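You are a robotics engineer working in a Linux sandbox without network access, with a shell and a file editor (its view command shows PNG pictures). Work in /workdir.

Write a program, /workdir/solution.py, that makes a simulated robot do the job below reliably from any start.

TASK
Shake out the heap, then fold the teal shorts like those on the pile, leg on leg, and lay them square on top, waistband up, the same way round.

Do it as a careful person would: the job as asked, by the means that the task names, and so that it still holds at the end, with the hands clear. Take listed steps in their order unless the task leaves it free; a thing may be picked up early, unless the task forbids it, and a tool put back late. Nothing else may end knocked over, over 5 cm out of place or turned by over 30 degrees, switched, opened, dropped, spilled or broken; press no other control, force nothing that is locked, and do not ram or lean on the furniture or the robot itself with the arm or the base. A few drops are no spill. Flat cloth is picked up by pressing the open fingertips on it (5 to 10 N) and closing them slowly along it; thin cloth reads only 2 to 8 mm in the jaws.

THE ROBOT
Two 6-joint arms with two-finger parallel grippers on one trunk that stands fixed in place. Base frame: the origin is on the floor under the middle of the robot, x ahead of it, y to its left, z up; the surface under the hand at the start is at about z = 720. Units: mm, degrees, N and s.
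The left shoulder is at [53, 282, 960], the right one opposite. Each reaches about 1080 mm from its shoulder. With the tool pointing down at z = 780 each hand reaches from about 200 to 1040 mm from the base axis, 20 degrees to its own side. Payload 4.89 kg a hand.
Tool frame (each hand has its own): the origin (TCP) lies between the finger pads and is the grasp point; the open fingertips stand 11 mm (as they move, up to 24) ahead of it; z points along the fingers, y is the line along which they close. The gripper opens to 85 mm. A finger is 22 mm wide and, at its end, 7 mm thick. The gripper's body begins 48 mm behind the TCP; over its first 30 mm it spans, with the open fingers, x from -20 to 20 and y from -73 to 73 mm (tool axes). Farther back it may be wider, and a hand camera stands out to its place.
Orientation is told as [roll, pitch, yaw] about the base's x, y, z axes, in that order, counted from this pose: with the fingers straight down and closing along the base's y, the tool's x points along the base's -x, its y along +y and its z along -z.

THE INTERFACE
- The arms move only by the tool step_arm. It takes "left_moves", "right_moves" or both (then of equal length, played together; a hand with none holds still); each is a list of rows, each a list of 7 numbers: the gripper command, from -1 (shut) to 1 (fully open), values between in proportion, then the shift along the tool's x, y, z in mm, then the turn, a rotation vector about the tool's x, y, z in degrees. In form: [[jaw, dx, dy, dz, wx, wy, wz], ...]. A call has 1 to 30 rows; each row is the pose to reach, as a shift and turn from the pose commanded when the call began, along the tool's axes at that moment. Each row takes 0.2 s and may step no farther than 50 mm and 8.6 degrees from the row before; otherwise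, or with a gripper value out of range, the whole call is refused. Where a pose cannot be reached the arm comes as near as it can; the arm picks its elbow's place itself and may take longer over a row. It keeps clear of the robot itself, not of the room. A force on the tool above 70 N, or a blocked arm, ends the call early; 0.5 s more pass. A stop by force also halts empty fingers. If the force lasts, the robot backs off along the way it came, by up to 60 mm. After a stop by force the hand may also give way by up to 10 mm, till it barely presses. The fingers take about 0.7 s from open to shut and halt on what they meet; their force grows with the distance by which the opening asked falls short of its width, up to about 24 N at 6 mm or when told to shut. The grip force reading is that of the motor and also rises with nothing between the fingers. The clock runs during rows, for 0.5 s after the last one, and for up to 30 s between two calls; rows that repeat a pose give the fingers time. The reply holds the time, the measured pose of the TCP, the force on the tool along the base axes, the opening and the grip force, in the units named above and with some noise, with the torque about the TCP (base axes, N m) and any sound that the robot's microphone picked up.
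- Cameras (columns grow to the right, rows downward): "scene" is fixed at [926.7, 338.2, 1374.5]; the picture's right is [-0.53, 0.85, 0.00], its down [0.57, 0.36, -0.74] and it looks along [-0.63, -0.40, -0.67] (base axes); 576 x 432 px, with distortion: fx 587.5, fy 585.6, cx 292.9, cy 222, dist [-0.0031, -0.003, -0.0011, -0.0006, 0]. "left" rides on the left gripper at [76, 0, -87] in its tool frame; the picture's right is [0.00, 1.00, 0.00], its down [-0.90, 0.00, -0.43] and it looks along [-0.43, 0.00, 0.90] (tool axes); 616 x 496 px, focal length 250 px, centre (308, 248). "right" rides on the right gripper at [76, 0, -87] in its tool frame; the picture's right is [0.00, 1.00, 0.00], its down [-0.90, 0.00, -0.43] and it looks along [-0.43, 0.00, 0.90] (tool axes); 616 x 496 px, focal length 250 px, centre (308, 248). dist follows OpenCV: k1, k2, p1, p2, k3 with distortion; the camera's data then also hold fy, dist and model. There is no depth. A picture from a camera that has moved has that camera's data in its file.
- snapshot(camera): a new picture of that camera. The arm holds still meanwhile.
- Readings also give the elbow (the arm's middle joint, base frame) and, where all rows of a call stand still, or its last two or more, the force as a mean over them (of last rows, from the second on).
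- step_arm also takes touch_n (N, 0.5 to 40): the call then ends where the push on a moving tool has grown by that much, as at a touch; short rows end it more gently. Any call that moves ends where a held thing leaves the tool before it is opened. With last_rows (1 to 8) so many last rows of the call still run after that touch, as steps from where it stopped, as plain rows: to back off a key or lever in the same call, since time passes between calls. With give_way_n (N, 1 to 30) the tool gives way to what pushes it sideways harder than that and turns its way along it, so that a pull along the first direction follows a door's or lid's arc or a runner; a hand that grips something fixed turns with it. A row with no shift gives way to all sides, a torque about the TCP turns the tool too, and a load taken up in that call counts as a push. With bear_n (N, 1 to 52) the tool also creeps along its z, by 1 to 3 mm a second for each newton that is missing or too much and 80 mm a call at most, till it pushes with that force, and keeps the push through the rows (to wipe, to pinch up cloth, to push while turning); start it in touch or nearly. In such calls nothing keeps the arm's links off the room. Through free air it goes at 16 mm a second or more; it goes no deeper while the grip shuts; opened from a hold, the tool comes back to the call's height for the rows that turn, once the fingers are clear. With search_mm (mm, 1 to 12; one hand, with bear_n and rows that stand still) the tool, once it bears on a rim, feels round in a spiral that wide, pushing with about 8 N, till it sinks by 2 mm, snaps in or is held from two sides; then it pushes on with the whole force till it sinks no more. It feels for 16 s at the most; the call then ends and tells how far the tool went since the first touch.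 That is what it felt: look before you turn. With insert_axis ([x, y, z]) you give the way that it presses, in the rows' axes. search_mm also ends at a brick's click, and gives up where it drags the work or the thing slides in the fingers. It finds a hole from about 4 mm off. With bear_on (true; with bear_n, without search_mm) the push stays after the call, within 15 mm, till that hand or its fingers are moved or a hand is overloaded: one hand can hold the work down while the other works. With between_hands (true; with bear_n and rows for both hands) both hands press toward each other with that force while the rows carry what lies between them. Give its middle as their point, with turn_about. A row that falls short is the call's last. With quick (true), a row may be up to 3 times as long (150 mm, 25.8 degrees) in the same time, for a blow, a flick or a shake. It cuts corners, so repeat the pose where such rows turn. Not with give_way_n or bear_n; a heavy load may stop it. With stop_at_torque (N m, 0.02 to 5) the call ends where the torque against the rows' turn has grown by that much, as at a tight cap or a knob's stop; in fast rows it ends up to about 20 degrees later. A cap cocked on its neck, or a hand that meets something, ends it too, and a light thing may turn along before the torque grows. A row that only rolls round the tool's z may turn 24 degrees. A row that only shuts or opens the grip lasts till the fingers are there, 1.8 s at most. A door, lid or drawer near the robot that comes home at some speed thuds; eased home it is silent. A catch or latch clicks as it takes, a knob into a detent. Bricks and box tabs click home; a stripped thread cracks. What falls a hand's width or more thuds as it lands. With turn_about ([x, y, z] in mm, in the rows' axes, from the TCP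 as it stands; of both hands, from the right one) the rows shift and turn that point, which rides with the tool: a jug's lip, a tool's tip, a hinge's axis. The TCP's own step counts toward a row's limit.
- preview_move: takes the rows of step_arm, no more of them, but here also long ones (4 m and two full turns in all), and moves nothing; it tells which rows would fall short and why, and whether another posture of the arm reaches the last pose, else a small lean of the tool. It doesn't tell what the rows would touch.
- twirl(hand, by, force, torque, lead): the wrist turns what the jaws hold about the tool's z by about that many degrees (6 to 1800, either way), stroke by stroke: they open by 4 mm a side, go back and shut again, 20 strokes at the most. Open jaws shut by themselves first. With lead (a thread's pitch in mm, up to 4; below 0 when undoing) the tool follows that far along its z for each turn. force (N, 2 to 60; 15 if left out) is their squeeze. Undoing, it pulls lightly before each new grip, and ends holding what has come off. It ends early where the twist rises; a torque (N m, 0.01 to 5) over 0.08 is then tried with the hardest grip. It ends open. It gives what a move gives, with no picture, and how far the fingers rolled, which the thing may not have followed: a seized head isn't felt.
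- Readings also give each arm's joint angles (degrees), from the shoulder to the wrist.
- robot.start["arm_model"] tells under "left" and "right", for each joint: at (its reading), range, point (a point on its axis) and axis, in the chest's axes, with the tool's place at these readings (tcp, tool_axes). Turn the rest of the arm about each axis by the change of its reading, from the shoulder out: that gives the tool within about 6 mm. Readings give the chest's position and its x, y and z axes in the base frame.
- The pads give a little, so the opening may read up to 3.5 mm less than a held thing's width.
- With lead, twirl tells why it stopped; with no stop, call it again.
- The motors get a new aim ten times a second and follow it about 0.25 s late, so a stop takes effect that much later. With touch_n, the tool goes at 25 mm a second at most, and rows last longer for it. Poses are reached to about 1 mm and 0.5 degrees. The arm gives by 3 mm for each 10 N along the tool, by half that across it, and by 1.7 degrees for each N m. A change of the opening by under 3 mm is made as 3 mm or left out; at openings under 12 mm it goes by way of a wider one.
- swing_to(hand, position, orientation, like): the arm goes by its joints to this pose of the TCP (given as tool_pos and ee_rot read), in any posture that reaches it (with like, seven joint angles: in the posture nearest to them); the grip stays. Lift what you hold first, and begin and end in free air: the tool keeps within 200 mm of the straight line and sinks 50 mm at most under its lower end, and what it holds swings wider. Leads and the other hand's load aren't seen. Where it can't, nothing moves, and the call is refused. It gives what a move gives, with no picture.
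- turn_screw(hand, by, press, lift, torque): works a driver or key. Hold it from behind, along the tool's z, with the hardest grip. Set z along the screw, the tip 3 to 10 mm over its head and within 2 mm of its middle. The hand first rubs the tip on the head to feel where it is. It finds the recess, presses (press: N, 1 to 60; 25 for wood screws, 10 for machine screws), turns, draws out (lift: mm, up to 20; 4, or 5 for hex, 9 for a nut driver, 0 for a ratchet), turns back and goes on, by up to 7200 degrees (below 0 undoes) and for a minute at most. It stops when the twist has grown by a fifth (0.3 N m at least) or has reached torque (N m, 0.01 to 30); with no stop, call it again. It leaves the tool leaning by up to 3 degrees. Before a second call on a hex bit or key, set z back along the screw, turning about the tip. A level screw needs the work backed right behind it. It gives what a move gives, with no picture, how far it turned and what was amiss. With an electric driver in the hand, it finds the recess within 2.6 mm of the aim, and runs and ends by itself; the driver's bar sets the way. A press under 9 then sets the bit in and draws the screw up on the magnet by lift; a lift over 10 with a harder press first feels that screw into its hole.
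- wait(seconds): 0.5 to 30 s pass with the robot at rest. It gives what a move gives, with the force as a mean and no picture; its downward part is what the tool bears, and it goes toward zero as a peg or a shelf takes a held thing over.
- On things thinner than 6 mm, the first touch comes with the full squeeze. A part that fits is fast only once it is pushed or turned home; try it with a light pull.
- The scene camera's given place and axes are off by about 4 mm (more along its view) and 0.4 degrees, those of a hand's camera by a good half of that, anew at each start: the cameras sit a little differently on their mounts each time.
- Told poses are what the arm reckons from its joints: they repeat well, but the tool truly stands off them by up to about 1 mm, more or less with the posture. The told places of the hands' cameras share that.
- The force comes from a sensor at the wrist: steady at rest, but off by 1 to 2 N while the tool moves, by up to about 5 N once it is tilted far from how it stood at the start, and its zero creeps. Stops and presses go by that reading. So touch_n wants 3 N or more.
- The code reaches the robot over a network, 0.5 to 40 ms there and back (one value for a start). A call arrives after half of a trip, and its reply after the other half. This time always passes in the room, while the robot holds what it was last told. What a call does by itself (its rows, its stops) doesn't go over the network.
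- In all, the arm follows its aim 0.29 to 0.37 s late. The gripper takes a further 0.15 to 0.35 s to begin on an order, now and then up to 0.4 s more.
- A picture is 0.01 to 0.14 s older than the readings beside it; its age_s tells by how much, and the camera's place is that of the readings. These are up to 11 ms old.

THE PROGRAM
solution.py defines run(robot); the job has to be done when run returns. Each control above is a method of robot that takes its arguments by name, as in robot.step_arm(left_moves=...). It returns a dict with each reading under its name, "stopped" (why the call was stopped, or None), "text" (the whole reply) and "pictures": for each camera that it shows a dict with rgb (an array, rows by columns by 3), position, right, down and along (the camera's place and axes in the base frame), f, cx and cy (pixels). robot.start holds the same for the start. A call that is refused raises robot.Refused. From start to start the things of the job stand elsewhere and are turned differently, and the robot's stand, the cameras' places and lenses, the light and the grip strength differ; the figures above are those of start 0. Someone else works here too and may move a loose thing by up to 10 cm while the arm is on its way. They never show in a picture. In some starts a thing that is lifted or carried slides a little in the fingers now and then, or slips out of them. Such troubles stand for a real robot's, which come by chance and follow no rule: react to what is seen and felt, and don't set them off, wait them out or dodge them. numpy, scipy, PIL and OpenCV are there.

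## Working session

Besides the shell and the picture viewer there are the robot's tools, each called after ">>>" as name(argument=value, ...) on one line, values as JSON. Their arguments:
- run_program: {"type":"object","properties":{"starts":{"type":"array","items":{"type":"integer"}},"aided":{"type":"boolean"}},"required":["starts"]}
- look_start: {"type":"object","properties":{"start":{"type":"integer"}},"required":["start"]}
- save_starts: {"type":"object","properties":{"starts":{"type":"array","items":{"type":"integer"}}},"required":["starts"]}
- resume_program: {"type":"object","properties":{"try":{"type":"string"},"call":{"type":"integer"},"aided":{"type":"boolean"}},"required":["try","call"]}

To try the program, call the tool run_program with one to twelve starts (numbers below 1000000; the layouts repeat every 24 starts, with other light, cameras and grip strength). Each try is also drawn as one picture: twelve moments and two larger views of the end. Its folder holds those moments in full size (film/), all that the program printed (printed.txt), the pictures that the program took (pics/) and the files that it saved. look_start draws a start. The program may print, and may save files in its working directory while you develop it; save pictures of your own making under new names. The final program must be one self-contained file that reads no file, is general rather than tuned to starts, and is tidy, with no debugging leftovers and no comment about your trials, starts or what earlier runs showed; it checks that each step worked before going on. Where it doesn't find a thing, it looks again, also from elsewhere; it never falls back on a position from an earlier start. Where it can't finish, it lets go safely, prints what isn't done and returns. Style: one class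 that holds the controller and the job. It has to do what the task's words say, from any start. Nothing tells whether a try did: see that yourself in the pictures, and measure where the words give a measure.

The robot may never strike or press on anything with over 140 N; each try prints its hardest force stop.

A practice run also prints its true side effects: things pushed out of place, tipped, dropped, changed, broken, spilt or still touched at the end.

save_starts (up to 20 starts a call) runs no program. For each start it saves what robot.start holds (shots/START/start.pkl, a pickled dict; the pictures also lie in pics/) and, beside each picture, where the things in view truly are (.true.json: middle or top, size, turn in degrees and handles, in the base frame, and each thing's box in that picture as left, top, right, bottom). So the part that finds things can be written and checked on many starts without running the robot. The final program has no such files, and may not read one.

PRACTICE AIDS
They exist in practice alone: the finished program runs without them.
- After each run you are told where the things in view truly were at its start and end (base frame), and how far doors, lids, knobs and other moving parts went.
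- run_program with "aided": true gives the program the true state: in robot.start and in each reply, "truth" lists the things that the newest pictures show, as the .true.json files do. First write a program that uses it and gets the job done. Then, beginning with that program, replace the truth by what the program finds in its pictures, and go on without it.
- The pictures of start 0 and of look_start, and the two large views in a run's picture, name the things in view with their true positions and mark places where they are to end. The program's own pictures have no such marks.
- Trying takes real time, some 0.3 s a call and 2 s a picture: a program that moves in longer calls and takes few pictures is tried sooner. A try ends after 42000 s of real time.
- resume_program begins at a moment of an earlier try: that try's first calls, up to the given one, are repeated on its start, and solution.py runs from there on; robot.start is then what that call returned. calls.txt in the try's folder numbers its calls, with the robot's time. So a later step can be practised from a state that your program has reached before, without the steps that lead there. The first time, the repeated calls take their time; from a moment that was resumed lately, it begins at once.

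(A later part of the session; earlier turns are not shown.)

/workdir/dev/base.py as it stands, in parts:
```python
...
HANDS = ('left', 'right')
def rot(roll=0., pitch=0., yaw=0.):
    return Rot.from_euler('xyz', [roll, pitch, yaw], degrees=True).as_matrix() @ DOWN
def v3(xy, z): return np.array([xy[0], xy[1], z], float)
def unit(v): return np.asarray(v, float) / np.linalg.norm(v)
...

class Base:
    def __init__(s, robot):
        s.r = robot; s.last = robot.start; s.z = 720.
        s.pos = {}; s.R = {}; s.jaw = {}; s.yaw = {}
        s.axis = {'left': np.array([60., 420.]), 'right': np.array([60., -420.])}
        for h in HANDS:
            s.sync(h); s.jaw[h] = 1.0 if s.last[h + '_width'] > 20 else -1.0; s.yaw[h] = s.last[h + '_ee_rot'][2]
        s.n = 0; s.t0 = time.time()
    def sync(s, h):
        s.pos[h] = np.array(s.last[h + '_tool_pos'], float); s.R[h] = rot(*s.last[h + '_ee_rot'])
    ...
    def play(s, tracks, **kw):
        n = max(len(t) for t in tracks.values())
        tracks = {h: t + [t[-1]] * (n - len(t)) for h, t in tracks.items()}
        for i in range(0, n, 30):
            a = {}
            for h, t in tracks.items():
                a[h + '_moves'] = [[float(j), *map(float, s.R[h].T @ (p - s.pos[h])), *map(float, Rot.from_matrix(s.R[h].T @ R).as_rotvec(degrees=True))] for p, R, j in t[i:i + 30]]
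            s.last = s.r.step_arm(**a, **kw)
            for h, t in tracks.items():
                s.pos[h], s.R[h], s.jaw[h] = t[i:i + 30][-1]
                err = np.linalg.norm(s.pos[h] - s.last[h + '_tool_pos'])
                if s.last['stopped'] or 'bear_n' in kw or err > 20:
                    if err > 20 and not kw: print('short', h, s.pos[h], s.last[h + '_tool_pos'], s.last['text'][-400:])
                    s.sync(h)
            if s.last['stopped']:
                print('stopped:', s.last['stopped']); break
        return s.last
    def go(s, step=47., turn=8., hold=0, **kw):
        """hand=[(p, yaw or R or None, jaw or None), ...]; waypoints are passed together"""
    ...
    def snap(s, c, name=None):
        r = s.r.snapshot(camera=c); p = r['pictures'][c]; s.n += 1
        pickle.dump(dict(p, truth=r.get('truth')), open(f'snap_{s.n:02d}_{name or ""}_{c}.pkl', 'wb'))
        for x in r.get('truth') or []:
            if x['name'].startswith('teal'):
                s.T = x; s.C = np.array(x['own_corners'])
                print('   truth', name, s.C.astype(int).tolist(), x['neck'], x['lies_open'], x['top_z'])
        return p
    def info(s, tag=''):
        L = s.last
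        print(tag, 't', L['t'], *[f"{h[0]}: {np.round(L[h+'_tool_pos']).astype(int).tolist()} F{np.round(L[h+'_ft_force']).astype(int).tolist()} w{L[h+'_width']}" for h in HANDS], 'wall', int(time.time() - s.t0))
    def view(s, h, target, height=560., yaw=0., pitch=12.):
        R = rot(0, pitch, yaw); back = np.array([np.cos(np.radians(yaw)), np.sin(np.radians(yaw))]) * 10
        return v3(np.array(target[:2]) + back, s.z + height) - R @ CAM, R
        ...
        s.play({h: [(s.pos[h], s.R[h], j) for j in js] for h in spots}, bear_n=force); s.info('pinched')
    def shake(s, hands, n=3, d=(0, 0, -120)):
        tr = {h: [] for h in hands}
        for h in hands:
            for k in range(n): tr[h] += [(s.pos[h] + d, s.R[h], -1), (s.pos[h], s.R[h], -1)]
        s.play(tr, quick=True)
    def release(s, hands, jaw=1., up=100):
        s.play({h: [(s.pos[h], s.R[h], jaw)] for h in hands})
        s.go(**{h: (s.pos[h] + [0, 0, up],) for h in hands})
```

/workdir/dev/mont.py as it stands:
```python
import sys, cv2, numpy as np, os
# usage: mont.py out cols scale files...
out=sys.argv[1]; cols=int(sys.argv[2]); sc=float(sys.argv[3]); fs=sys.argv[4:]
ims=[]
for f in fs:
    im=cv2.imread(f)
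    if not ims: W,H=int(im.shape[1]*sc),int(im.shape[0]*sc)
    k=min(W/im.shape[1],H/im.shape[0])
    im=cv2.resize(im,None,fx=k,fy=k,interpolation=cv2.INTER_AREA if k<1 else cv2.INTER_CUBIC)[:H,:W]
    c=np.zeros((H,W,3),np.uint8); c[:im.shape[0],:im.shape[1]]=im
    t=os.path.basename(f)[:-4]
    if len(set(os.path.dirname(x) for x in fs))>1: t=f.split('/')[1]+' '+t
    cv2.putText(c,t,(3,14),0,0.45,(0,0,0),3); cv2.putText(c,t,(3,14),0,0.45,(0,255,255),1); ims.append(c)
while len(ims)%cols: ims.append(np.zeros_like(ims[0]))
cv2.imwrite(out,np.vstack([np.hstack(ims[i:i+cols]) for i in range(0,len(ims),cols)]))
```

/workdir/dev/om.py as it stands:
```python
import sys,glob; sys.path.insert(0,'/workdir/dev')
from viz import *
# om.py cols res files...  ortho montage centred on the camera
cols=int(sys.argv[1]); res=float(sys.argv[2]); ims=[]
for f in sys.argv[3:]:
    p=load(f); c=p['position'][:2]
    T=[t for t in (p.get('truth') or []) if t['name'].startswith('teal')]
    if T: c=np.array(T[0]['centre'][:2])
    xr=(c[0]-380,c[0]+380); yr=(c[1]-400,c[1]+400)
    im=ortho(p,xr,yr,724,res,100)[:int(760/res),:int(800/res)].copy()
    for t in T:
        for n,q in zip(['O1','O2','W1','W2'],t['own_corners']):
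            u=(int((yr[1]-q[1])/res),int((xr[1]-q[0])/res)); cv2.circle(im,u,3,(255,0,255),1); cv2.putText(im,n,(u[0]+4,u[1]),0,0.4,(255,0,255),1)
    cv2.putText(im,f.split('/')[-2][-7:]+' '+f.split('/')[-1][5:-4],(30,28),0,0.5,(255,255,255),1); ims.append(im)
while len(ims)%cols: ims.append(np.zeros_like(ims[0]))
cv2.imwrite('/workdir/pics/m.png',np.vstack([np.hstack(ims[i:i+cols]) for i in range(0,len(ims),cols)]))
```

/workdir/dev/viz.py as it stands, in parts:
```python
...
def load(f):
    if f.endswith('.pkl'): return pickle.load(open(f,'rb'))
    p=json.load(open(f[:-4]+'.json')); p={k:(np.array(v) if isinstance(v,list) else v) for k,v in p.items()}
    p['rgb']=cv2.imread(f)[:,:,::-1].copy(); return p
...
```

```bash
cd /workdir; cut -c1-400 runs/008_start0/log.txt
```

```text
{'stopped': None, 'text': 'every row is in reach', 'every row is in reach': ''}
near -700 0 every row is in reach
near -700 90 right hand would fall short: row 12, 13, 14, 15, 16 (row 12: joint 6 at its end (1 is at the shoulder); short by 15.0 mm and 0.0 degrees; another posture of the arm reaches the last pose)
near -700 -90 every row is in reach
near -700 150 right hand would fall short: row 1, 2, 3, 4, 5, 6, 7, 8, 9, 10, 11, 12, 13, 14, 15, 16 (row 1: joint 6 at its end (1 is at the shoulder); short by 56.0 mm and 19.0 degrees; another posture of the arm reaches the last pose)
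near -500 0 right hand would fall short: row 6, 7, 8, 9, 10, 11, 12, 13, 14, 15, 16 (row 6: the arm would meet the robot's body; short by 8.0 mm and 0.0 degrees; no clear posture reaches the last pose from here)
near -500 90 right hand would fall short: row 6, 7, 8, 9, 10, 11, 12, 13, 14, 15, 16 (row 6: the arm would meet the robot's body; short by 8.0 mm and 0.0 degrees; no clear posture reaches the last pose from here)
near -500 -90 right hand would fall short: row 6, 7, 8, 9, 10, 11, 12, 13, 14, 15, 16 (row 6: the arm would meet the robot's body; short by 8.0 mm and 0.0 degrees; no clear posture reaches the last pose from here)
near -500 150 right hand would fall short: row 1, 2, 3, 4, 5, 6, 7, 8, 9, 10, 11, 12, 13, 14, 15, 16 (row 1: joint 6 at its end (1 is at the shoulder); short by 6.0 mm and 3.0 degrees; no clear posture reaches the last pose from here)
near -300 0 right hand would fall short: row 7, 8, 9, 10, 11, 12, 13, 14, 15, 16 (row 7: the arm would meet the robot's body; short by 12.0 mm and 0.0 degrees; no clear posture reaches the last pose from here)
near -300 90 right hand would fall short: row 7, 8, 9, 10, 11, 12, 13, 14, 15, 16 (row 7: the arm would meet the robot's body; short by 12.0 mm and 0.0 degrees; no clear posture reaches the last pose from here)
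near -300 -90 right hand would fall short: row 7, 8, 9, 10, 11, 12, 13, 14, 15, 16 (row 7: the arm would meet the robot's body; short by 12.0 mm and 0.0 degrees; no clear posture reaches the last pose from here)
near -300 150 right hand would fall short: row 7, 8, 9, 10, 11, 12, 13, 14, 15, 16 (row 7: the arm would meet the robot's body; short by 12.0 mm and 0.0 degrees; no clear posture reaches the last pose from here)
near -100 0 right hand would fall short: row 14, 15, 16 (row 14: the arm would meet the robot's body; short by 23.0 mm and 0.0 degrees; no clear posture reaches the last pose from here)
near -100 90 right hand would fall short: row 11, 12, 13, 14, 15, 16 (row 11: the arm would meet the robot's body; short by 19.0 mm and 0.0 degrees; no clear posture reaches the last pose from here)
near -100 -90 right hand would fall short: row 11, 12, 13, 14, 15, 16 (row 11: the arm would meet the robot's body; short by 19.0 mm and 0.0 degrees; no clear posture reaches the last pose from here)
near -100 150 right hand would fall short: row 12, 13, 14, 15, 16 (row 12: the arm would meet the robot's body; short by 13.0 mm and 0.0 degrees; no clear posture reaches the last pose from here)
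near 100 0 right hand would fall short: row 13, 14, 15, 16 (row 13: the arm would meet the robot's body; short by 4.0 mm and 0.0 degrees; no clear posture reaches the last pose from here)
near 100 90 right hand would fall short: row 11, 12, 13, 14, 15, 16 (row 11: the arm would meet the robot's body; short by 20.0 mm and 0.0 degrees; no clear posture reaches the last pose from here)
near 100 -90 right hand would fall short: row 11, 12, 13, 14, 15, 16 (row 11: the arm would meet the robot's body; short by 20.0 mm and 0.0 degrees; no clear posture reaches the last pose from here)
near 100 150 right hand would fall short: row 12, 13, 14, 15, 16 (row 12: the arm would meet the robot's body; short by 13.0 mm and 0.0 degrees; no clear posture reaches the last pose from here)
near 300 0 right hand would fall short: row 8, 9, 10, 11, 12, 13, 14, 15, 16 (row 8: the arm would meet the other arm; short by 6.0 mm and 0.0 degrees; no clear posture reaches the last pose from here)
near 300 90 right hand would fall short: row 8, 9, 10, 11, 12, 13, 14, 15, 16 (row 8: the arm would meet the other arm; short by 6.0 mm and 0.0 degrees; no clear posture reaches the last pose from here)
near 300 -90 right hand would fall short: row 8, 9, 10, 11, 12, 13, 14, 15, 16 (row 8: the arm would meet the other arm; short by 6.0 mm and 0.0 degrees; no clear posture reaches the last pose from here)
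near 300 150 right hand would fall short: row 8, 9, 10, 11, 12, 13, 14, 15, 16 (row 8: the arm would meet the other arm; short by 6.0 mm and 0.0 degrees; no clear posture reaches the last pose from here)
side 45 10 900 right hand would fall short: row 4, 5, 6, 7 (row 4: joint 4 at its end (1 is at the shoulder); short by 73.0 mm and 0.0 degrees; no clear posture reaches the last pose from here)
side 45 10 1200 right hand would fall short: row 5, 6, 7 (row 5: the arm can't take that pose from this posture; short by 11.0 mm and 0.0 degrees; no clear posture reaches the last pose from here; it does with the tool turned by [-6.0, 9.0, 10.0] degrees about the base axes)
side 45 30 900 right hand would fall short: row 4, 5, 6, 7 (row 4: the arm would meet the robot's body; short by 19.0 mm and 0.0 degrees; no clear posture reaches the last pose from here; it does with the tool turned by [-8.0, 22.0, 18.0] degrees about the base axes)
side 45 30 1200 right hand would fall short: row 6, 7 (row 6: the arm would meet the robot's body; short by 33.0 mm and 0.0 degrees; no clear posture reaches the last pose from here; it does with the tool turned by [-4.0, 11.0, 9.0] degrees about the base axes)
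side 65 10 900 every row is in reach
side 65 10 1200 every row is in reach
side 65 30 900 every row is in reach
side 65 30 1200 every row is in reach
side 85 10 900 every row is in reach
side 85 10 1200 every row is in reach
side 85 30 900 every row is in reach
side 85 30 1200 every row is in reach
top [600, 0, 1500] [ 0.52  0.4  -0.75] every row is in reach
top [600, 0, 1600] [ 0.68  0.53 -0.5 ] every row is in reach
top [550, 0, 1700] [ 0.74  0.63 -0.22] every row is in reach
top [550, 150, 1600] [ 0.61  0.71 -0.34] every row is in reach
```

```bash
cd /workdir; cat > dev/seg.py <<'E'
import sys,glob; sys.path.insert(0,'dev')
from viz import *
def chroma(rgb):
    f=np.log(cv2.GaussianBlur(rgb.astype(np.float32),(0,0),0.7)+6); return f[...,1]-f[...,0], f[...,2]-f[...,1]
# per picture statistics inside the true boxes
for s in range(24):
    line=f'{s:2d}'
    for c in ['scene','left','right']:
        p=load(f'shots/{s}/pics/000_{c}.png'); a,b=chroma(p['rgb'])
        m=(a-np.maximum(b,0)>0.12)&(a>0.2); m=cv2.erode(m.astype(np.uint8),np.ones((7,7)))
        n,l,st,_=cv2.connectedComponentsWithStats(m)
        if n<2: continue
        m=l==1+np.argmax(st[1:,4])
        line+=' | a %.2f %.2f b %.2f %.2f'%(*np.percentile(a[m],[2,50]),*np.percentile(b[m],[50,98]))
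    print(line)
fs=sorted(glob.glob('runs/006_start*/pics/01*_[lr]*.png'))[1::2]+['runs/005_start0/pics/009_right.png','shots/16/pics/000_left.png']
ims=[]
for f in fs:
    p=load(f); a,b=chroma(p['rgb']); t=a-np.maximum(b,0)
    ims.append(np.vstack([p['rgb'][::-1,::-1,::-1],cv2.applyColorMap(np.clip(t*400,0,255).astype(np.uint8),cv2.COLORMAP_JET)[::-1,::-1]]))
cv2.imwrite('pics/m.png',cv2.resize(np.hstack(ims),None,fx=.65,fy=.65,interpolation=cv2.INTER_AREA))
E
python3 dev/seg.py
```

```text
 0 | a 0.27 0.44 b 0.04 0.06 | a 0.36 0.48 b 0.05 0.06 | a 0.35 0.53 b 0.07 0.09
 1 | a 0.30 0.45 b 0.02 0.03 | a 0.33 0.46 b 0.04 0.06 | a 0.29 0.47 b 0.03 0.05
 2 | a 0.40 0.52 b 0.08 0.13 | a 0.32 0.47 b 0.06 0.08 | a 0.29 0.46 b 0.05 0.07
 3 | a 0.26 0.43 b 0.07 0.09 | a 0.28 0.46 b 0.09 0.13 | a 0.27 0.44 b 0.08 0.10
 4 | a 0.25 0.36 b -0.02 -0.00 | a 0.28 0.41 b 0.02 0.04 | a 0.24 0.38 b -0.05 -0.04
 5 | a 0.25 0.36 b -0.01 0.01 | a 0.27 0.40 b 0.02 0.04 | a 0.25 0.41 b 0.03 0.05
 6 | a 0.26 0.39 b 0.06 0.08 | a 0.28 0.45 b 0.07 0.10 | a 0.31 0.46 b 0.09 0.11
 7 | a 0.25 0.40 b 0.02 0.03 | a 0.28 0.40 b 0.01 0.02 | a 0.25 0.38 b 0.01 0.02
 8 | a 0.26 0.39 b 0.01 0.02 | a 0.34 0.48 b 0.05 0.07 | a 0.31 0.46 b 0.05 0.06
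 9 | a 0.25 0.39 b -0.03 -0.02 | a 0.27 0.40 b -0.04 -0.02 | a 0.27 0.42 b 0.02 0.04
10 | a 0.25 0.39 b 0.04 0.05 | a 0.29 0.41 b 0.06 0.07 | a 0.30 0.48 b 0.08 0.09
11 | a 0.24 0.35 b -0.02 0.00 | a 0.25 0.37 b -0.02 -0.01 | a 0.26 0.39 b 0.00 0.02
12 | a 0.26 0.39 b 0.05 0.06 | a 0.26 0.41 b 0.06 0.09 | a 0.28 0.47 b 0.10 0.12
13 | a 0.25 0.40 b 0.03 0.04 | a 0.33 0.47 b 0.04 0.05 | a 0.27 0.44 b 0.05 0.06
14 | a 0.27 0.39 b 0.03 0.05 | a 0.32 0.43 b 0.02 0.05 | a 0.25 0.40 b 0.02 0.04
15 | a 0.25 0.42 b 0.09 0.10 | a 0.32 0.46 b 0.05 0.06 | a 0.25 0.41 b 0.04 0.06
16 | a 0.28 0.44 b 0.01 0.03 | a 0.27 0.41 b -0.01 0.00 | a 0.29 0.46 b 0.02 0.04
17 | a 0.25 0.38 b 0.00 0.02 | a 0.30 0.44 b 0.03 0.05 | a 0.27 0.44 b 0.02 0.04
18 | a 0.32 0.43 b 0.07 0.09 | a 0.30 0.43 b 0.08 0.09 | a 0.25 0.42 b 0.06 0.08
19 | a 0.28 0.40 b 0.04 0.07 | a 0.27 0.42 b 0.06 0.08 | a 0.30 0.46 b 0.10 0.11
20 | a 0.25 0.41 b 0.01 0.03 | a 0.27 0.41 b -0.01 -0.00 | a 0.28 0.43 b -0.00 0.01
21 | a 0.27 0.39 b -0.01 0.00 | a 0.26 0.40 b -0.01 -0.00 | a 0.26 0.42 b -0.02 -0.01
22 | a 0.31 0.48 b 0.08 0.09 | a 0.31 0.45 b 0.06 0.07 | a 0.26 0.43 b 0.05 0.06
23 | a 0.25 0.42 b 0.05 0.07 | a 0.31 0.46 b 0.05 0.06 | a 0.30 0.47 b 0.07 0.09
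```

View /workdir/pics/m.png

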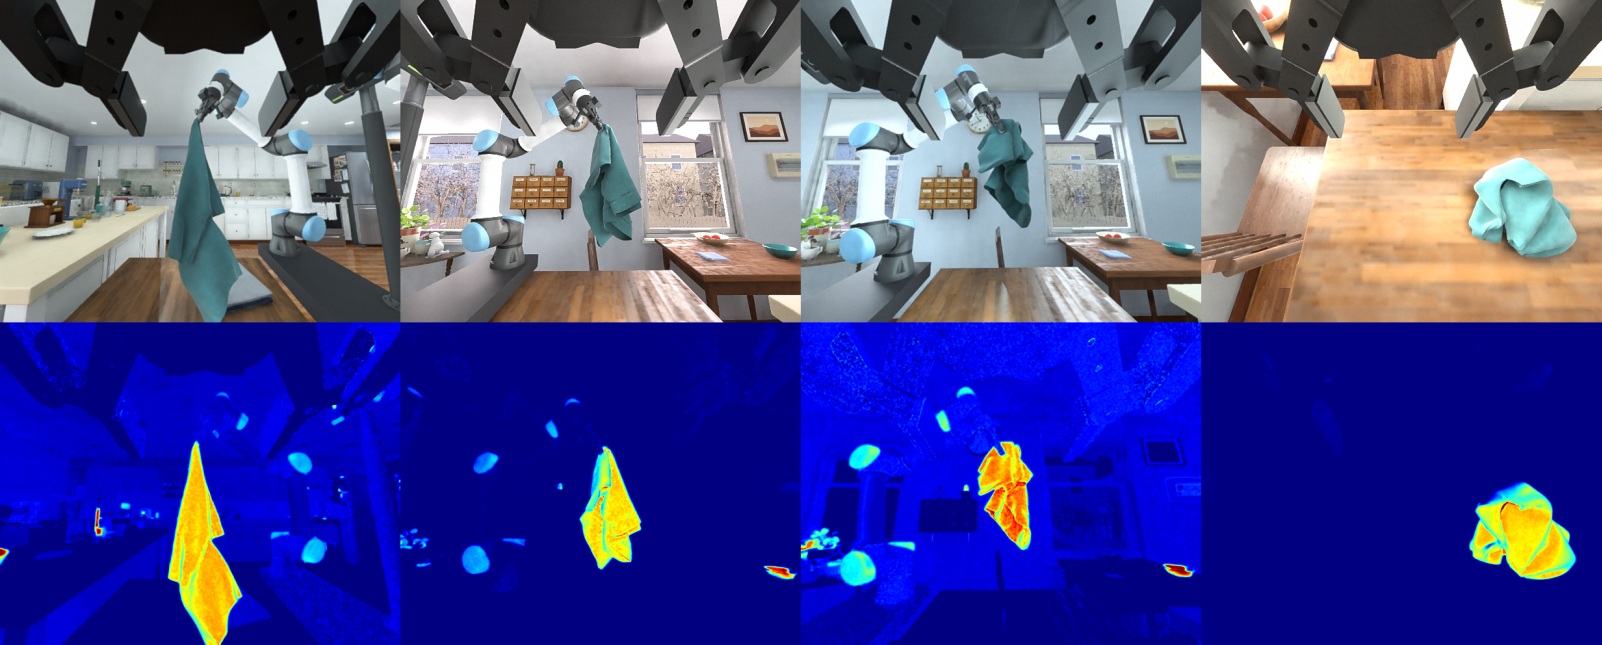

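```bash
cd /workdir; python3 -c "
import sys; sys.path.insert(0,'dev')
from viz import *
def ray(p,u,v): d=p['along']+p['right']*(u-p['cx'])/p['f']+p['down']*(v-p['cy'])/p['f']; return d/np.linalg.norm(d)
def tri(*o):
    A=sum(np.eye(3)-np.outer(d,d) for c,d in o); b=sum((np.eye(3)-np.outer(d,d))@c for c,d in o); X=np.linalg.solve(A,b); return X.round(),[round(np.linalg.norm(np.cross(X-c,d))) for c,d in o]
a=load('runs/005_start0/pics/009_right.png'); b=load('runs/004_start0/pics/006_left.png'); c=load('runs/004_start0/pics/007_right.png'); d=load('runs/004_start0/pics/003_right.png')
r=ray(a,312,145); print('chair top ray',[ (a['position']+r*(y-a['position'][1])/r[1]).round() for y in (700,800,900)])
for u,v in [(480,200),(560,197),(610,200),(440,225)]:
    r=ray(b,u,v); print([ (b['position']+r*(z-b['position'][2])/r[2]).round() for z in (720,950)])
print('shelf top corner',tri((c['position'],ray(c,184,142))   ,(d['position'],ray(d,28,14))))
print('shelf low corner',tri((c['position'],ray(c,194,152)),(d['position'],ray(d,62,43))))
"; python3 dev/mont.py pics/m.png 3 1.0 shots/4/pics/000_scene.png shots/19/pics/000_scene.png runs/007_start5/pics/003_right.png; ls runs/007_start5/pics/*.png | head -6
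```

```text
chair top ray [array([509., 700., 926.]), array([508., 800., 908.]), array([507., 900., 890.])]
[array([462., 791., 720.]), array([505., 633., 950.])]
[array([ 455., 1008.,  720.]), array([500., 776., 950.])]
[array([ 463., 1143.,  720.]), array([506., 866., 950.])]
[array([530., 683., 720.]), array([550., 561., 950.])]
shelf top corner (array([ 140., -574.,  758.]), [3, 3])
shelf low corner (array([ 156., -558.,  735.]), [1, 1])
runs/007_start5/pics/000_left.png
runs/007_start5/pics/000_right.png
runs/007_start5/pics/000_scene.png
runs/007_start5/pics/002_left.png
runs/007_start5/pics/003_right.png
runs/007_start5/pics/012_scene.png
```

View /workdir/pics/m.png

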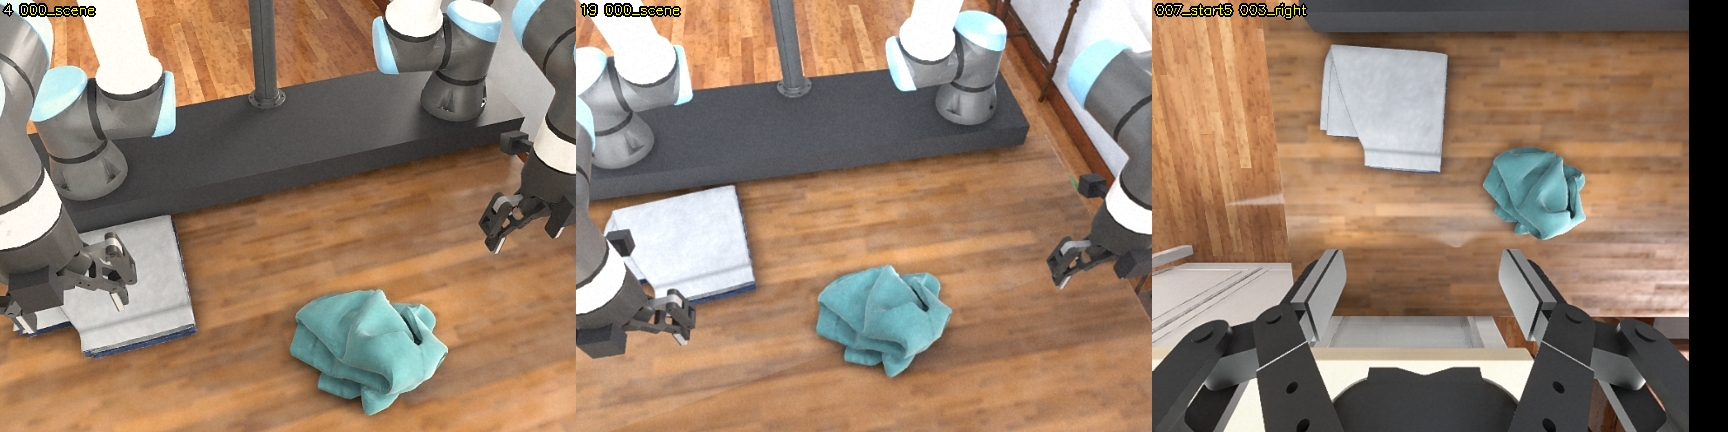

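```bash
cd /workdir; python3 - <<'E'
import re,pickle
s=open('dev/base.py').read()
s=s.replace("class Base:","class Trouble(Exception): pass\nLOG=open('log.txt','w',buffering=1)\ndef log(*a): print(*a,file=LOG)\n\nclass Base:")
s=s.replace("""                    if err > 20 and not kw: print('short', h, s.pos[h], s.last[h + '_tool_pos'], s.last['text'][-400:])
                    s.sync(h)
            if s.last['stopped']:
                print('stopped:', s.last['stopped']); break
""","""                    if err > 25 and not kw: bad = True
                    s.sync(h)
            why = [l for l in s.last['text'].split('\\n') if 'out of reach' in l]
            if why and not kw: bad = True
            if s.last['stopped'] and 'touch_n' not in kw or bad: raise Trouble(str(s.last['stopped']) + str(why))
""").replace("        for i in range(0, n, 30):\n            a = {}","        for i in range(0, n, 30):\n            a = {}; bad = False")
s=s.replace("print(","log(").replace("def log(*a): log(","def log(*a): print(")
i=s.index("    def shake"); j=s.index("    def release")
s=s[:i]+'''    def shake(s, hands, pattern=(1, 0), n=3, d=(0, 0, -145)):
        d = np.array(d, float)
        if min(s.last[h + '_tool_pos'][2] for h in hands) + max(pattern) * min(d[2], 0) < s.z + 200: raise Trouble('too low to shake')
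        s.play({h: [(s.pos[h] + k * d, s.R[h], -1) for k in list(pattern) * n] for h in hands}, quick=True)
'''+s[j:]
s+='''
def project(p, P):
    d = P - p['position']; z = np.maximum(d @ p['along'], 1.); x = d @ p['right'] / z; y = d @ p['down'] / z
    return p['cx'] + p['f'] * x, p['cy'] + p.get('fy', p['f']) * y
def teal_score(rgb):
    f = np.log(cv2.GaussianBlur(rgb.astype(np.float32), (0, 0), 0.7) + 6); a = f[..., 1] - f[..., 0]; b = f[..., 2] - f[..., 1]
    return a - np.maximum(b, 0) - np.maximum(b - 0.12, 0) - np.maximum(-b - 0.08, 0)
def teal_mask(p):
    t = teal_score(p['rgb']); n, l, st, _ = cv2.connectedComponentsWithStats((t > 0.19).astype(np.uint8))
    if n < 2: return t > 9
    return l == 1 + np.argmax(st[1:, 4])
def clear_mask(p):
    v, u = np.indices(p['rgb'].shape[:2]); return (v < p['cy'] + 22) | ((abs(u - p['cx']) < 72) & (v < p['cy'] + 140))
def lowest(pics, top):
    g = np.arange(-200, 201, 5.); P = np.stack(np.meshgrid(top[0] + g, top[1] + g, top[2] - np.arange(100, 780, 4.), indexing='ij'), -1).reshape(-1, 3)
    for p in pics:
        m = teal_mask(p) & clear_mask(p); u, v = np.round(project(p, P)).astype(int)
        ok = (u >= 0) & (u < m.shape[1]) & (v >= 0) & (v < m.shape[0]); P = P[ok][m[v[ok], u[ok]]]
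    if not len(P): return None
    tip = P[P[:, 2] <= P[:, 2].min() + 4]; tip = tip[np.argmin(np.linalg.norm(tip - tip.mean(0), axis=1))]
    Q = P[(abs(P[:, 2] - tip[2] - 22) < 5) & (np.linalg.norm(P[:, :2] - tip[:2], axis=1) < 50)]
    return tip, (Q.mean(0) if len(Q) else tip + [0, 0, 22])
'''
cams={st:pickle.load(open(f'shots/{st}/start.pkl','rb'))['pictures']['scene']['position'] for st in range(24)}
import json
piles={}
for st in range(24):
    for c in ['scene','left','right']:
        for t in json.load(open(f'shots/{st}/pics/000_{c}.true.json'))['things']:
            if 'grey' in t['name']: piles[st]=t['centre'][:2]+[t['yaw']]
piles[19]=[300,-270,-85]
s+='CAMS = '+repr({k:v[:2].round().tolist() for k,v in cams.items()})+'\nPILES = '+repr(piles)+'''
def start_no(robot): return min(CAMS, key=lambda k: np.linalg.norm(robot.start['pictures']['scene']['position'][:2] - CAMS[k]))
'''
open('dev/base.py','w').write(s)
E
cat > dev/e6.py <<'E'
SIDE = {'left': 1, 'right': -1}; OTHER = {'left': 'right', 'right': 'left'}
def side_pose(b, h, at, dist, hd, dip):
    R = rot(0, dip - 90, hd); return np.array(at, float) - dist * v3([np.cos(np.radians(hd)), np.sin(np.radians(hd))], 0), R
def run(robot):
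    try: job(robot)
    except Trouble as e: print('TROUBLE', e); log('TROUBLE', e)
def job(robot):
    b = Base(robot); no = start_no(robot); var = no % 4
    S = [t for t in robot.start['truth'] if 'teal' in t['name']][0]; H = np.array(S['centre']); P = np.array(PILES[no])
    b.go(left=b.view('left', [520, H[1] + 250], 600, pitch=15), right=b.view('right', [480, P[1] + 100], 600, pitch=15))
    b.snap('left', 'survey'); b.snap('right', 'survey')
    yh = np.clip((P[1] + 340) * 0.6, -220, 150); top = np.array([580, yh, 1520.])
    def shake(hands):
        if var == 0: b.shake(hands, (1, 0), 4)
        if var == 1: b.shake(hands, (1, 2, 1, 0), 3)
        if var == 2: b.shake(hands, (1, 0, -1, 0), 3, (0, 145, 0) if len(hands) == 1 else (100, 0, -100))
        if var == 3: b.shake(hands, (1, 1, 0, 0), 3)
    h = 'left' if H[1] > -150 else 'right'; f = OTHER[h]
    far = lambda f: side_pose(b, f, [top[0], top[1], 1150], 400, -SIDE[f] * 90, 22)
    b.go(**{h: [(v3(H, 900), 0.), (v3(H, 812),)], f: far(f)})
    b.go(**{h: (b.pos[h], b.R[h], -1)}); b.info('grab')
    b.go(**{h: [(v3(H, 1100),), (top, -SIDE[h] * 45.)]})
    for it in range(4):
        b.snap(f, f'pre{it}'); shake([h]); b.info('shaken'); p1 = b.snap(f, f'far{it}')
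        tip, _ = lowest([p1], top); u, v = np.array(np.nonzero(teal_mask(p1) & clear_mask(p1)))[::-1]
        d = p1['along'] + np.outer((u - p1['cx']) / p1['f'], p1['right']) + np.outer((v - p1['cy']) / p1['f'], p1['down'])
        X = p1['position'] + d * ((top[1] - p1['position'][1]) / d[:, 1])[:, None]; tip = X[np.argmin(X[:, 2])]; tip[2] = max(tip[2], 830)
        hd = -SIDE[f] * 58.
        b.go(**{f: side_pose(b, f, tip + [0, 0, 40], 170, hd, 22)}); p2 = b.snap(f, f'near{it}')
        tip2, g = lowest([p1, p2], top); log('tip', tip.round(), tip2.round(), g.round())
        b.go(**{f: [side_pose(b, f, g, 80, hd, 22), side_pose(b, f, g, -5, hd, 22)]}); b.snap(f, f'at{it}')
        b.go(**{f: (b.pos[f], b.R[f], -1)}); b.info('shut')
        L = np.linalg.norm(b.pos[f] - b.pos[h]); log('L', L); print('L', int(L), b.last[f + '_width'], end='; ')
        if b.last[f + '_width'] < 1:
            b.go(**{f: [(*side_pose(b, f, g, 100, hd, 22), 1.), far(f)]}); continue
        if L > 590: break
        e = unit([0, SIDE[h], -0.6]) * max(L * 0.9, 260)
        b.go(**{f: (top - [0, 0, 60], -SIDE[f] * 60.), h: (top - [0, 0, 60] + e, -SIDE[h] * 60.)}); b.info('swap')
        b.go(**{h: (b.pos[h], b.R[h], 1.)})
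        h, f = f, h
        b.go(**{h: (top, -SIDE[h] * 45.), f: far(f)})
    else: return
    yc = P[1] + 520; x0 = max(P[0] - 100, 330)
    at = lambda x, z: {k: (np.array([x, yc + SIDE[k] * (L / 2 - 12), z]), -SIDE[k] * 90.) for k in HANDS}
    b.go(**at(x0 + 330, 1300)); b.info('stretched'); b.snap('scene', 'stretch')
    shake(HANDS); b.info('shaken'); b.snap('scene', 'stretch')
    path = [at(x0 + 560, 1200), at(x0 + 80, 800), at(x0, 765)]
    b.go(**{k: [w[k] for w in path] for k in HANDS}); b.info('laid')
    b.release(HANDS)
    b.go(left=b.view('left', [x0 + 200, yc]), right=(np.array([450, yc - 480, 1100.]), 0.)); b.snap('left', 'laid'); b.info('end')
E
cat dev/base.py dev/e6.py > solution.py; python3 -m py_compile solution.py
```

```text
(no output)
```

>>> run_program(starts=[0,1,2,3,4,5,6,7,8,9,10,11], aided=true)

```text
start 0: the program ran to its end; ended at 90 s after 48 calls; force stops 0; side effects: wj shorts is still touched; picture: runs/009_start0/film.png
truly, at the start (base frame, mm): teal shorts middle [591.0, 151.0, 752.0], its own corners (two of the hem, then the upper outer ends) [[582.0, 199.0, 721.0], [483.0, 148.0, 721.0], [512.0, 36.0, 725.0], [648.0, 69.0, 723.0]], the middle of its top edge [529.0, 97.0, 721.0], 18% lying open; folded grey shorts middle [417.0, -249.0, 744.0], turned -74.0 degrees; folded blue shorts middle [404.0, -245.0, 728.0], turned -75.0 degrees
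truly, at the end (base frame, mm): teal shorts middle [564.0, 87.0, 1173.0], its own corners (two of the hem, then the upper outer ends) [[558.0, 38.0, 1507.0], [649.0, 93.0, 868.0], [501.0, 161.0, 917.0], [582.0, -40.0, 1162.0]], the middle of its top edge [517.0, 82.0, 1057.0], 12% lying open
L 402 7.2; L 482 3.6; L 486 3.2; L 625 0.8;

start 1: the program ran to its end; ended at 78 s after 42 calls; force stops 0; side effects: none; picture: runs/009_start1/film.png
truly, at the start (base frame, mm): teal shorts middle [766.0, -14.0, 752.0], its own corners (two of the hem, then the upper outer ends) [[776.0, 34.0, 721.0], [665.0, 25.0, 721.0], [648.0, -89.0, 725.0], [786.0, -112.0, 723.0]], the middle of its top edge [687.0, -39.0, 721.0], 18% lying open; folded grey shorts middle [599.0, -413.0, 744.0], turned -98.0 degrees; folded blue shorts middle [588.0, -410.0, 728.0], turned -99.0 degrees
truly, at the end (base frame, mm): teal shorts middle [710.0, 91.0, 726.0], its own corners (two of the hem, then the upper outer ends) [[467.0, -215.0, 733.0], [492.0, 399.0, 738.0], [939.0, 268.0, 734.0], [929.0, -95.0, 734.0]], the middle of its top edge [937.0, 91.0, 728.0], 79% lying open; folded grey shorts middle [599.0, -413.0, 744.0], turned -98.0 degrees; folded blue shorts middle [588.0, -410.0, 728.0], turned -99.0 degrees
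L 395 2.5; L 625 0.8; L 631 1.1; TROUBLE None['left hand out of reach, approached as far as the arm can: row 12 (row 12: joint 3 at its end (1 is at the shoulder); short by 37.0 mm and 6.0 degrees)']

start 2: the program ran to its end; ended at 73 s after 45 calls; force stops 0; side effects: none; picture: runs/009_start2/film.png
truly, at the start (base frame, mm): teal shorts middle [632.0, 52.0, 752.0], its own corners (two of the hem, then the upper outer ends) [[652.0, 97.0, 721.0], [541.0, 110.0, 721.0], [502.0, 1.0, 725.0], [633.0, -48.0, 723.0]], the middle of its top edge [550.0, 43.0, 721.0], 18% lying open; folded grey shorts middle [473.0, -381.0, 744.0], turned -81.0 degrees; folded blue shorts middle [464.0, -381.0, 728.0], turned -82.0 degrees
truly, at the end (base frame, mm): teal shorts middle [525.0, 155.0, 727.0], its own corners (two of the hem, then the upper outer ends) [[311.0, -133.0, 749.0], [488.0, 439.0, 721.0], [688.0, 375.0, 730.0], [737.0, -5.0, 734.0]], the middle of its top edge [726.0, 181.0, 723.0], 63% lying open; folded grey shorts middle [473.0, -381.0, 744.0], turned -81.0 degrees; folded blue shorts middle [464.0, -381.0, 728.0], turned -82.0 degrees
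L 367 2.5; L 570 1.1; L 602 2.5;

start 3: the program ran to its end; ended at 39 s after 21 calls; force stops 0; side effects: wj shorts is still touched; picture: runs/009_start3/film.png
truly, at the start (base frame, mm): teal shorts middle [543.0, 215.0, 752.0], its own corners (two of the hem, then the upper outer ends) [[573.0, 254.0, 721.0], [469.0, 294.0, 721.0], [405.0, 197.0, 725.0], [520.0, 118.0, 723.0]], the middle of its top edge [462.0, 226.0, 721.0], 18% lying open; folded grey shorts middle [409.0, -184.0, 744.0], turned -85.0 degrees; folded blue shorts middle [400.0, -186.0, 728.0], turned -86.0 degrees
truly, at the end (base frame, mm): teal shorts middle [599.0, 130.0, 1144.0], its own corners (two of the hem, then the upper outer ends) [[583.0, 100.0, 1481.0], [545.0, 190.0, 874.0], [615.0, 93.0, 895.0], [580.0, 223.0, 1104.0]], the middle of its top edge [651.0, 188.0, 1022.0], 10% lying open; folded grey shorts middle [409.0, -184.0, 744.0], turned -85.0 degrees; folded blue shorts middle [400.0, -186.0, 728.0], turned -86.0 degrees
L 374 2.0; TROUBLE None["left hand out of reach, approached as far as the arm can: row 9 (row 9: the arm would meet the robot's body; short by 17.0 mm and 1.0 degrees)"]

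start 4: the program ran to its end; ended at 67 s after 34 calls; force stops 0; side effects: none; picture: runs/009_start4/film.png
truly, at the start (base frame, mm): teal shorts middle [577.0, 4.0, 752.0], its own corners (two of the hem, then the upper outer ends) [[582.0, 53.0, 721.0], [473.0, 32.0, 721.0], [469.0, -84.0, 725.0], [608.0, -91.0, 723.0]], the middle of its top edge [502.0, -30.0, 721.0], 18% lying open; folded grey shorts middle [309.0, -432.0, 744.0], turned -89.0 degrees; folded blue shorts middle [298.0, -438.0, 728.0], turned -90.0 degrees
truly, at the end (base frame, mm): teal shorts middle [520.0, 109.0, 727.0], its own corners (two of the hem, then the upper outer ends) [[302.0, -214.0, 732.0], [331.0, 396.0, 722.0], [721.0, 317.0, 730.0], [751.0, -51.0, 737.0]], the middle of its top edge [747.0, 125.0, 722.0], 71% lying open; folded grey shorts middle [309.0, -432.0, 744.0], turned -89.0 degrees; folded blue shorts middle [298.0, -438.0, 728.0], turned -90.0 degrees
L 413 3.5; L 630 2.9;

start 5: the program ran to its end; ended at 45 s after 21 calls; force stops 0; side effects: wj shorts is still touched; picture: runs/009_start5/film.png
truly, at the start (base frame, mm): teal shorts middle [551.0, -5.0, 752.0], its own corners (two of the hem, then the upper outer ends) [[552.0, 45.0, 721.0], [445.0, 16.0, 721.0], [448.0, -99.0, 725.0], [588.0, -98.0, 723.0]], the middle of its top edge [478.0, -43.0, 721.0], 18% lying open; folded grey shorts middle [339.0, -402.0, 744.0], turned -93.0 degrees; folded blue shorts middle [327.0, -405.0, 728.0], turned -95.0 degrees
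truly, at the end (base frame, mm): teal shorts middle [582.0, -20.0, 1160.0], its own corners (two of the hem, then the upper outer ends) [[569.0, -45.0, 1487.0], [471.0, 19.0, 898.0], [579.0, -20.0, 916.0], [622.0, -60.0, 1082.0]], the middle of its top edge [664.0, 47.0, 1012.0], 10% lying open
L 410 2.8; TROUBLE None["left hand out of reach, approached as far as the arm can: row 8 (row 8: the arm would meet the robot's body; short by 36.0 mm and 3.0 degrees)"]

start 6: the program ran to its end; ended at 34 s after 21 calls; force stops 0; side effects: wj shorts is still touched; picture: runs/009_start6/film.png
truly, at the start (base frame, mm): teal shorts middle [668.0, 41.0, 752.0], its own corners (two of the hem, then the upper outer ends) [[695.0, 82.0, 721.0], [588.0, 115.0, 721.0], [531.0, 14.0, 725.0], [651.0, -58.0, 723.0]], the middle of its top edge [585.0, 46.0, 721.0], 18% lying open; folded grey shorts middle [501.0, -356.0, 744.0], turned -79.0 degrees; folded blue shorts middle [493.0, -355.0, 728.0], turned -80.0 degrees
truly, at the end (base frame, mm): teal shorts middle [591.0, 90.0, 1236.0], its own corners (two of the hem, then the upper outer ends) [[634.0, 70.0, 1044.0], [534.0, 37.0, 915.0], [698.0, 117.0, 1262.0], [601.0, 73.0, 1484.0]], the middle of its top edge [621.0, 117.0, 1441.0], 10% lying open
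L 365 2.3; TROUBLE None["left hand out of reach, approached as far as the arm can: row 9 (row 9: the arm would meet the robot's body; short by 42.0 mm and 4.0 degrees)"]

start 7: the program ran to its end; ended at 58 s after 30 calls; force stops 0; side effects: wj shorts is still touched; picture: runs/009_start7/film.png
truly, at the start (base frame, mm): teal shorts middle [567.0, -66.0, 752.0], its own corners (two of the hem, then the upper outer ends) [[585.0, -20.0, 721.0], [474.0, -10.0, 721.0], [438.0, -120.0, 725.0], [570.0, -166.0, 723.0]], the middle of its top edge [485.0, -77.0, 721.0], 18% lying open; folded grey shorts middle [373.0, -434.0, 744.0], turned -88.0 degrees; folded blue shorts middle [363.0, -438.0, 728.0], turned -89.0 degrees
truly, at the end (base frame, mm): teal shorts middle [539.0, 87.0, 729.0], its own corners (two of the hem, then the upper outer ends) [[358.0, -234.0, 730.0], [334.0, 409.0, 749.0], [763.0, 270.0, 729.0], [755.0, -82.0, 737.0]], the middle of its top edge [756.0, 87.0, 726.0], 76% lying open; folded grey shorts middle [373.0, -434.0, 744.0], turned -88.0 degrees; folded blue shorts middle [363.0, -438.0, 728.0], turned -89.0 degrees
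L 376 1.9; L 658 2.8; TROUBLE None["left hand out of reach, approached as far as the arm can: row 22 (row 22: the arm would meet the robot's body; short by 4.0 mm and 0.0 degrees)"]

start 8: the program ran to its end; ended at 74 s after 39 calls; force stops 0; side effects: wj shorts is still touched; picture: runs/009_start8/film.png
truly, at the start (base frame, mm): teal shorts middle [562.0, 11.0, 752.0], its own corners (two of the hem, then the upper outer ends) [[571.0, 59.0, 721.0], [460.0, 48.0, 721.0], [445.0, -67.0, 725.0], [584.0, -87.0, 723.0]], the middle of its top edge [483.0, -16.0, 721.0], 18% lying open; folded grey shorts middle [366.0, -404.0, 744.0], turned -91.0 degrees; folded blue shorts middle [355.0, -410.0, 728.0], turned -92.0 degrees
truly, at the end (base frame, mm): teal shorts middle [544.0, 87.0, 729.0], its own corners (two of the hem, then the upper outer ends) [[329.0, -223.0, 742.0], [334.0, 412.0, 762.0], [775.0, 268.0, 729.0], [760.0, -102.0, 737.0]], the middle of its top edge [772.0, 81.0, 723.0], 77% lying open; folded grey shorts middle [366.0, -404.0, 744.0], turned -91.0 degrees; folded blue shorts middle [355.0, -410.0, 728.0], turned -92.0 degrees
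L 385 2.9; L 630 0.0; L 637 1.3; TROUBLE None["left hand out of reach, approached as far as the arm can: row 22 (row 22: the arm would meet the robot's body; short by 4.0 mm and 0.0 degrees)"]

start 9: the program ran to its end; ended at 17 s after 8 calls; force stops 0; side effects: none; picture: runs/009_start9/film.png
truly, at the start (base frame, mm): teal shorts middle [534.0, -93.0, 752.0], its own corners (two of the hem, then the upper outer ends) [[554.0, -47.0, 721.0], [443.0, -34.0, 721.0], [404.0, -143.0, 725.0], [535.0, -192.0, 723.0]], the middle of its top edge [452.0, -102.0, 721.0], 18% lying open; folded grey shorts middle [417.0, -421.0, 744.0], turned -101.0 degrees; folded blue shorts middle [409.0, -416.0, 728.0], turned -102.0 degrees
truly, at the end (base frame, mm): teal shorts middle [609.0, -75.0, 748.0], its own corners (two of the hem, then the upper outer ends) [[646.0, -21.0, 721.0], [548.0, 14.0, 721.0], [534.0, -35.0, 721.0], [645.0, -177.0, 722.0]], the middle of its top edge [534.0, -103.0, 721.0], 19% lying open; folded grey shorts middle [417.0, -421.0, 744.0], turned -101.0 degrees
TROUBLE stopped in row 4 (left hand): the held thing left the tool; the commanded pose is now the measured one[]

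start 10: the program ran to its end; ended at 48 s after 30 calls; force stops 0; side effects: wj shorts is still touched; picture: runs/009_start10/film.png
truly, at the start (base frame, mm): teal shorts middle [561.0, 138.0, 752.0], its own corners (two of the hem, then the upper outer ends) [[575.0, 185.0, 721.0], [463.0, 186.0, 721.0], [437.0, 73.0, 725.0], [573.0, 39.0, 723.0]], the middle of its top edge [480.0, 119.0, 721.0], 18% lying open; folded grey shorts middle [366.0, -259.0, 744.0], turned -76.0 degrees; folded blue shorts middle [356.0, -256.0, 728.0], turned -77.0 degrees
truly, at the end (base frame, mm): teal shorts middle [589.0, 138.0, 1133.0], its own corners (two of the hem, then the upper outer ends) [[588.0, 115.0, 1485.0], [530.0, 80.0, 855.0], [634.0, 122.0, 882.0], [514.0, 165.0, 1087.0]], the middle of its top edge [621.0, 186.0, 1011.0], 9% lying open
L 391 0.0; L 379 2.3; TROUBLE None["left hand out of reach, approached as far as the arm can: row 8 (row 8: the arm would meet the robot's body; short by 23.0 mm and 2.0 degrees)"]

start 11: the program ran to its end; ended at 79 s after 43 calls; force stops 0; side effects: none; picture: runs/009_start11/film.png
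truly, at the start (base frame, mm): teal shorts middle [621.0, -25.0, 752.0], its own corners (two of the hem, then the upper outer ends) [[630.0, 23.0, 721.0], [519.0, 11.0, 721.0], [505.0, -104.0, 725.0], [644.0, -123.0, 723.0]], the middle of its top edge [543.0, -53.0, 721.0], 18% lying open; folded grey shorts middle [393.0, -359.0, 744.0], turned -90.0 degrees; folded blue shorts middle [382.0, -365.0, 728.0], turned -91.0 degrees
truly, at the end (base frame, mm): teal shorts middle [534.0, 151.0, 726.0], its own corners (two of the hem, then the upper outer ends) [[318.0, -169.0, 728.0], [311.0, 463.0, 742.0], [756.0, 340.0, 730.0], [760.0, -21.0, 735.0]], the middle of its top edge [759.0, 158.0, 724.0], 79% lying open; folded grey shorts middle [393.0, -359.0, 744.0], turned -90.0 degrees; folded blue shorts middle [382.0, -365.0, 728.0], turned -91.0 degrees
L 379 2.4; L 526 0.0; L 640 1.5;
```

```bash
cd /workdir; python3 dev/om.py 3 1.4 runs/009_start*/snap_*laid*; python3 dev/mont.py pics/m2.png 6 0.5 $(for s in 4 8 9; do ls runs/009_start$s/pics/*.png | grep -v '000_\|scene' | tail -n +3 | head -12; done); grep -h "shaken\|^L\|tip\|shut\|stretched\|swap\|laid" runs/009_start4/log.txt; for s in 0 1 2 3 4 5 6 7 8 10 11; do echo -n "$s: "; grep -h "pre1\|far1" runs/009_start$s/log.txt | python3 -c "
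import sys,re
for l in sys.stdin: 
    c=eval(l[l.index('[['):l.index(']]')+2]); print([q[2] for q in c],end=' ')
print()"; done
```

```text
shaken t 19.2 l: [579, -55, 1520] F[-3, 2, -2] w4.8 r: [580, -455, 1150] F[-2, 0, 0] w85.1 wall 243
tip [ 608.  -55. 1087.] [ 615.   10. 1092.] [ 625.    4. 1114.]
shut t 28.9 l: [580, -55, 1520] F[-3, 2, -3] w4.8 r: [628, 8, 1114] F[-2, 0, -1] w3.5 wall 379
L 413.6008940406954
swap t 31.3 l: [580, 264, 1270] F[0, -1, 0] w4.5 r: [580, -57, 1461] F[-1, 1, -2] w3.2 wall 437
shaken t 39.8 l: [580, 345, 1150] F[-2, 1, -1] w85.1 r: [580, -56, 1520] F[-2, 1, -4] w3.2 wall 592
tip [655. -55. 830.] [595. -45. 868.] [596. -46. 890.]
shut t 49.1 l: [599, -50, 890] F[-4, 3, 0] w2.9 r: [580, -56, 1520] F[-1, 0, -3] w3.2 wall 735
L 630.2449454041647
stretched t 52.5 l: [659, 391, 1300] F[0, -2, -2] w2.9 r: [660, -216, 1301] F[0, 2, -2] w3.2 wall 804
shaken t 55.9 l: [660, 391, 1300] F[1, -2, -2] w2.9 r: [660, -216, 1301] F[0, 2, -2] w3.2 wall 852
laid t 60.9 l: [332, 391, 766] F[1, 0, 0] w2.9 r: [330, -215, 766] F[1, 1, -1] w3.2 wall 912
   truth laid [[302, -214, 732], [331, 396, 722], [721, 317, 730], [751, -51, 737]] [747.0, 125.0, 722.0] 0.71 755.0
0: [1495, 1094, 1036, 1121] [1495, 1094, 1038, 1122] 
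1: [1485, 1027, 974, 1105] [1485, 890, 912, 1098] 
2: [1493, 912, 941, 1118] [1491, 909, 937, 1125] 
3: [1483, 877, 896, 1114] [1480, 872, 895, 1108] 
4: [1494, 910, 908, 1086] [1494, 862, 893, 1090] 
5: [1487, 965, 921, 1084] [1487, 897, 916, 1083] 
6: [1045, 912, 1265, 1483] [1043, 919, 1256, 1484] 
7: [1480, 837, 866, 1076] [1482, 841, 867, 1076] 
8: [1481, 881, 907, 1102] [1482, 883, 905, 1099] 
10: [1114, 1280, 1206, 1142] [1119, 1284, 1210, 1135] 
11: [1482, 982, 994, 1100] [1480, 983, 983, 1092] 
```

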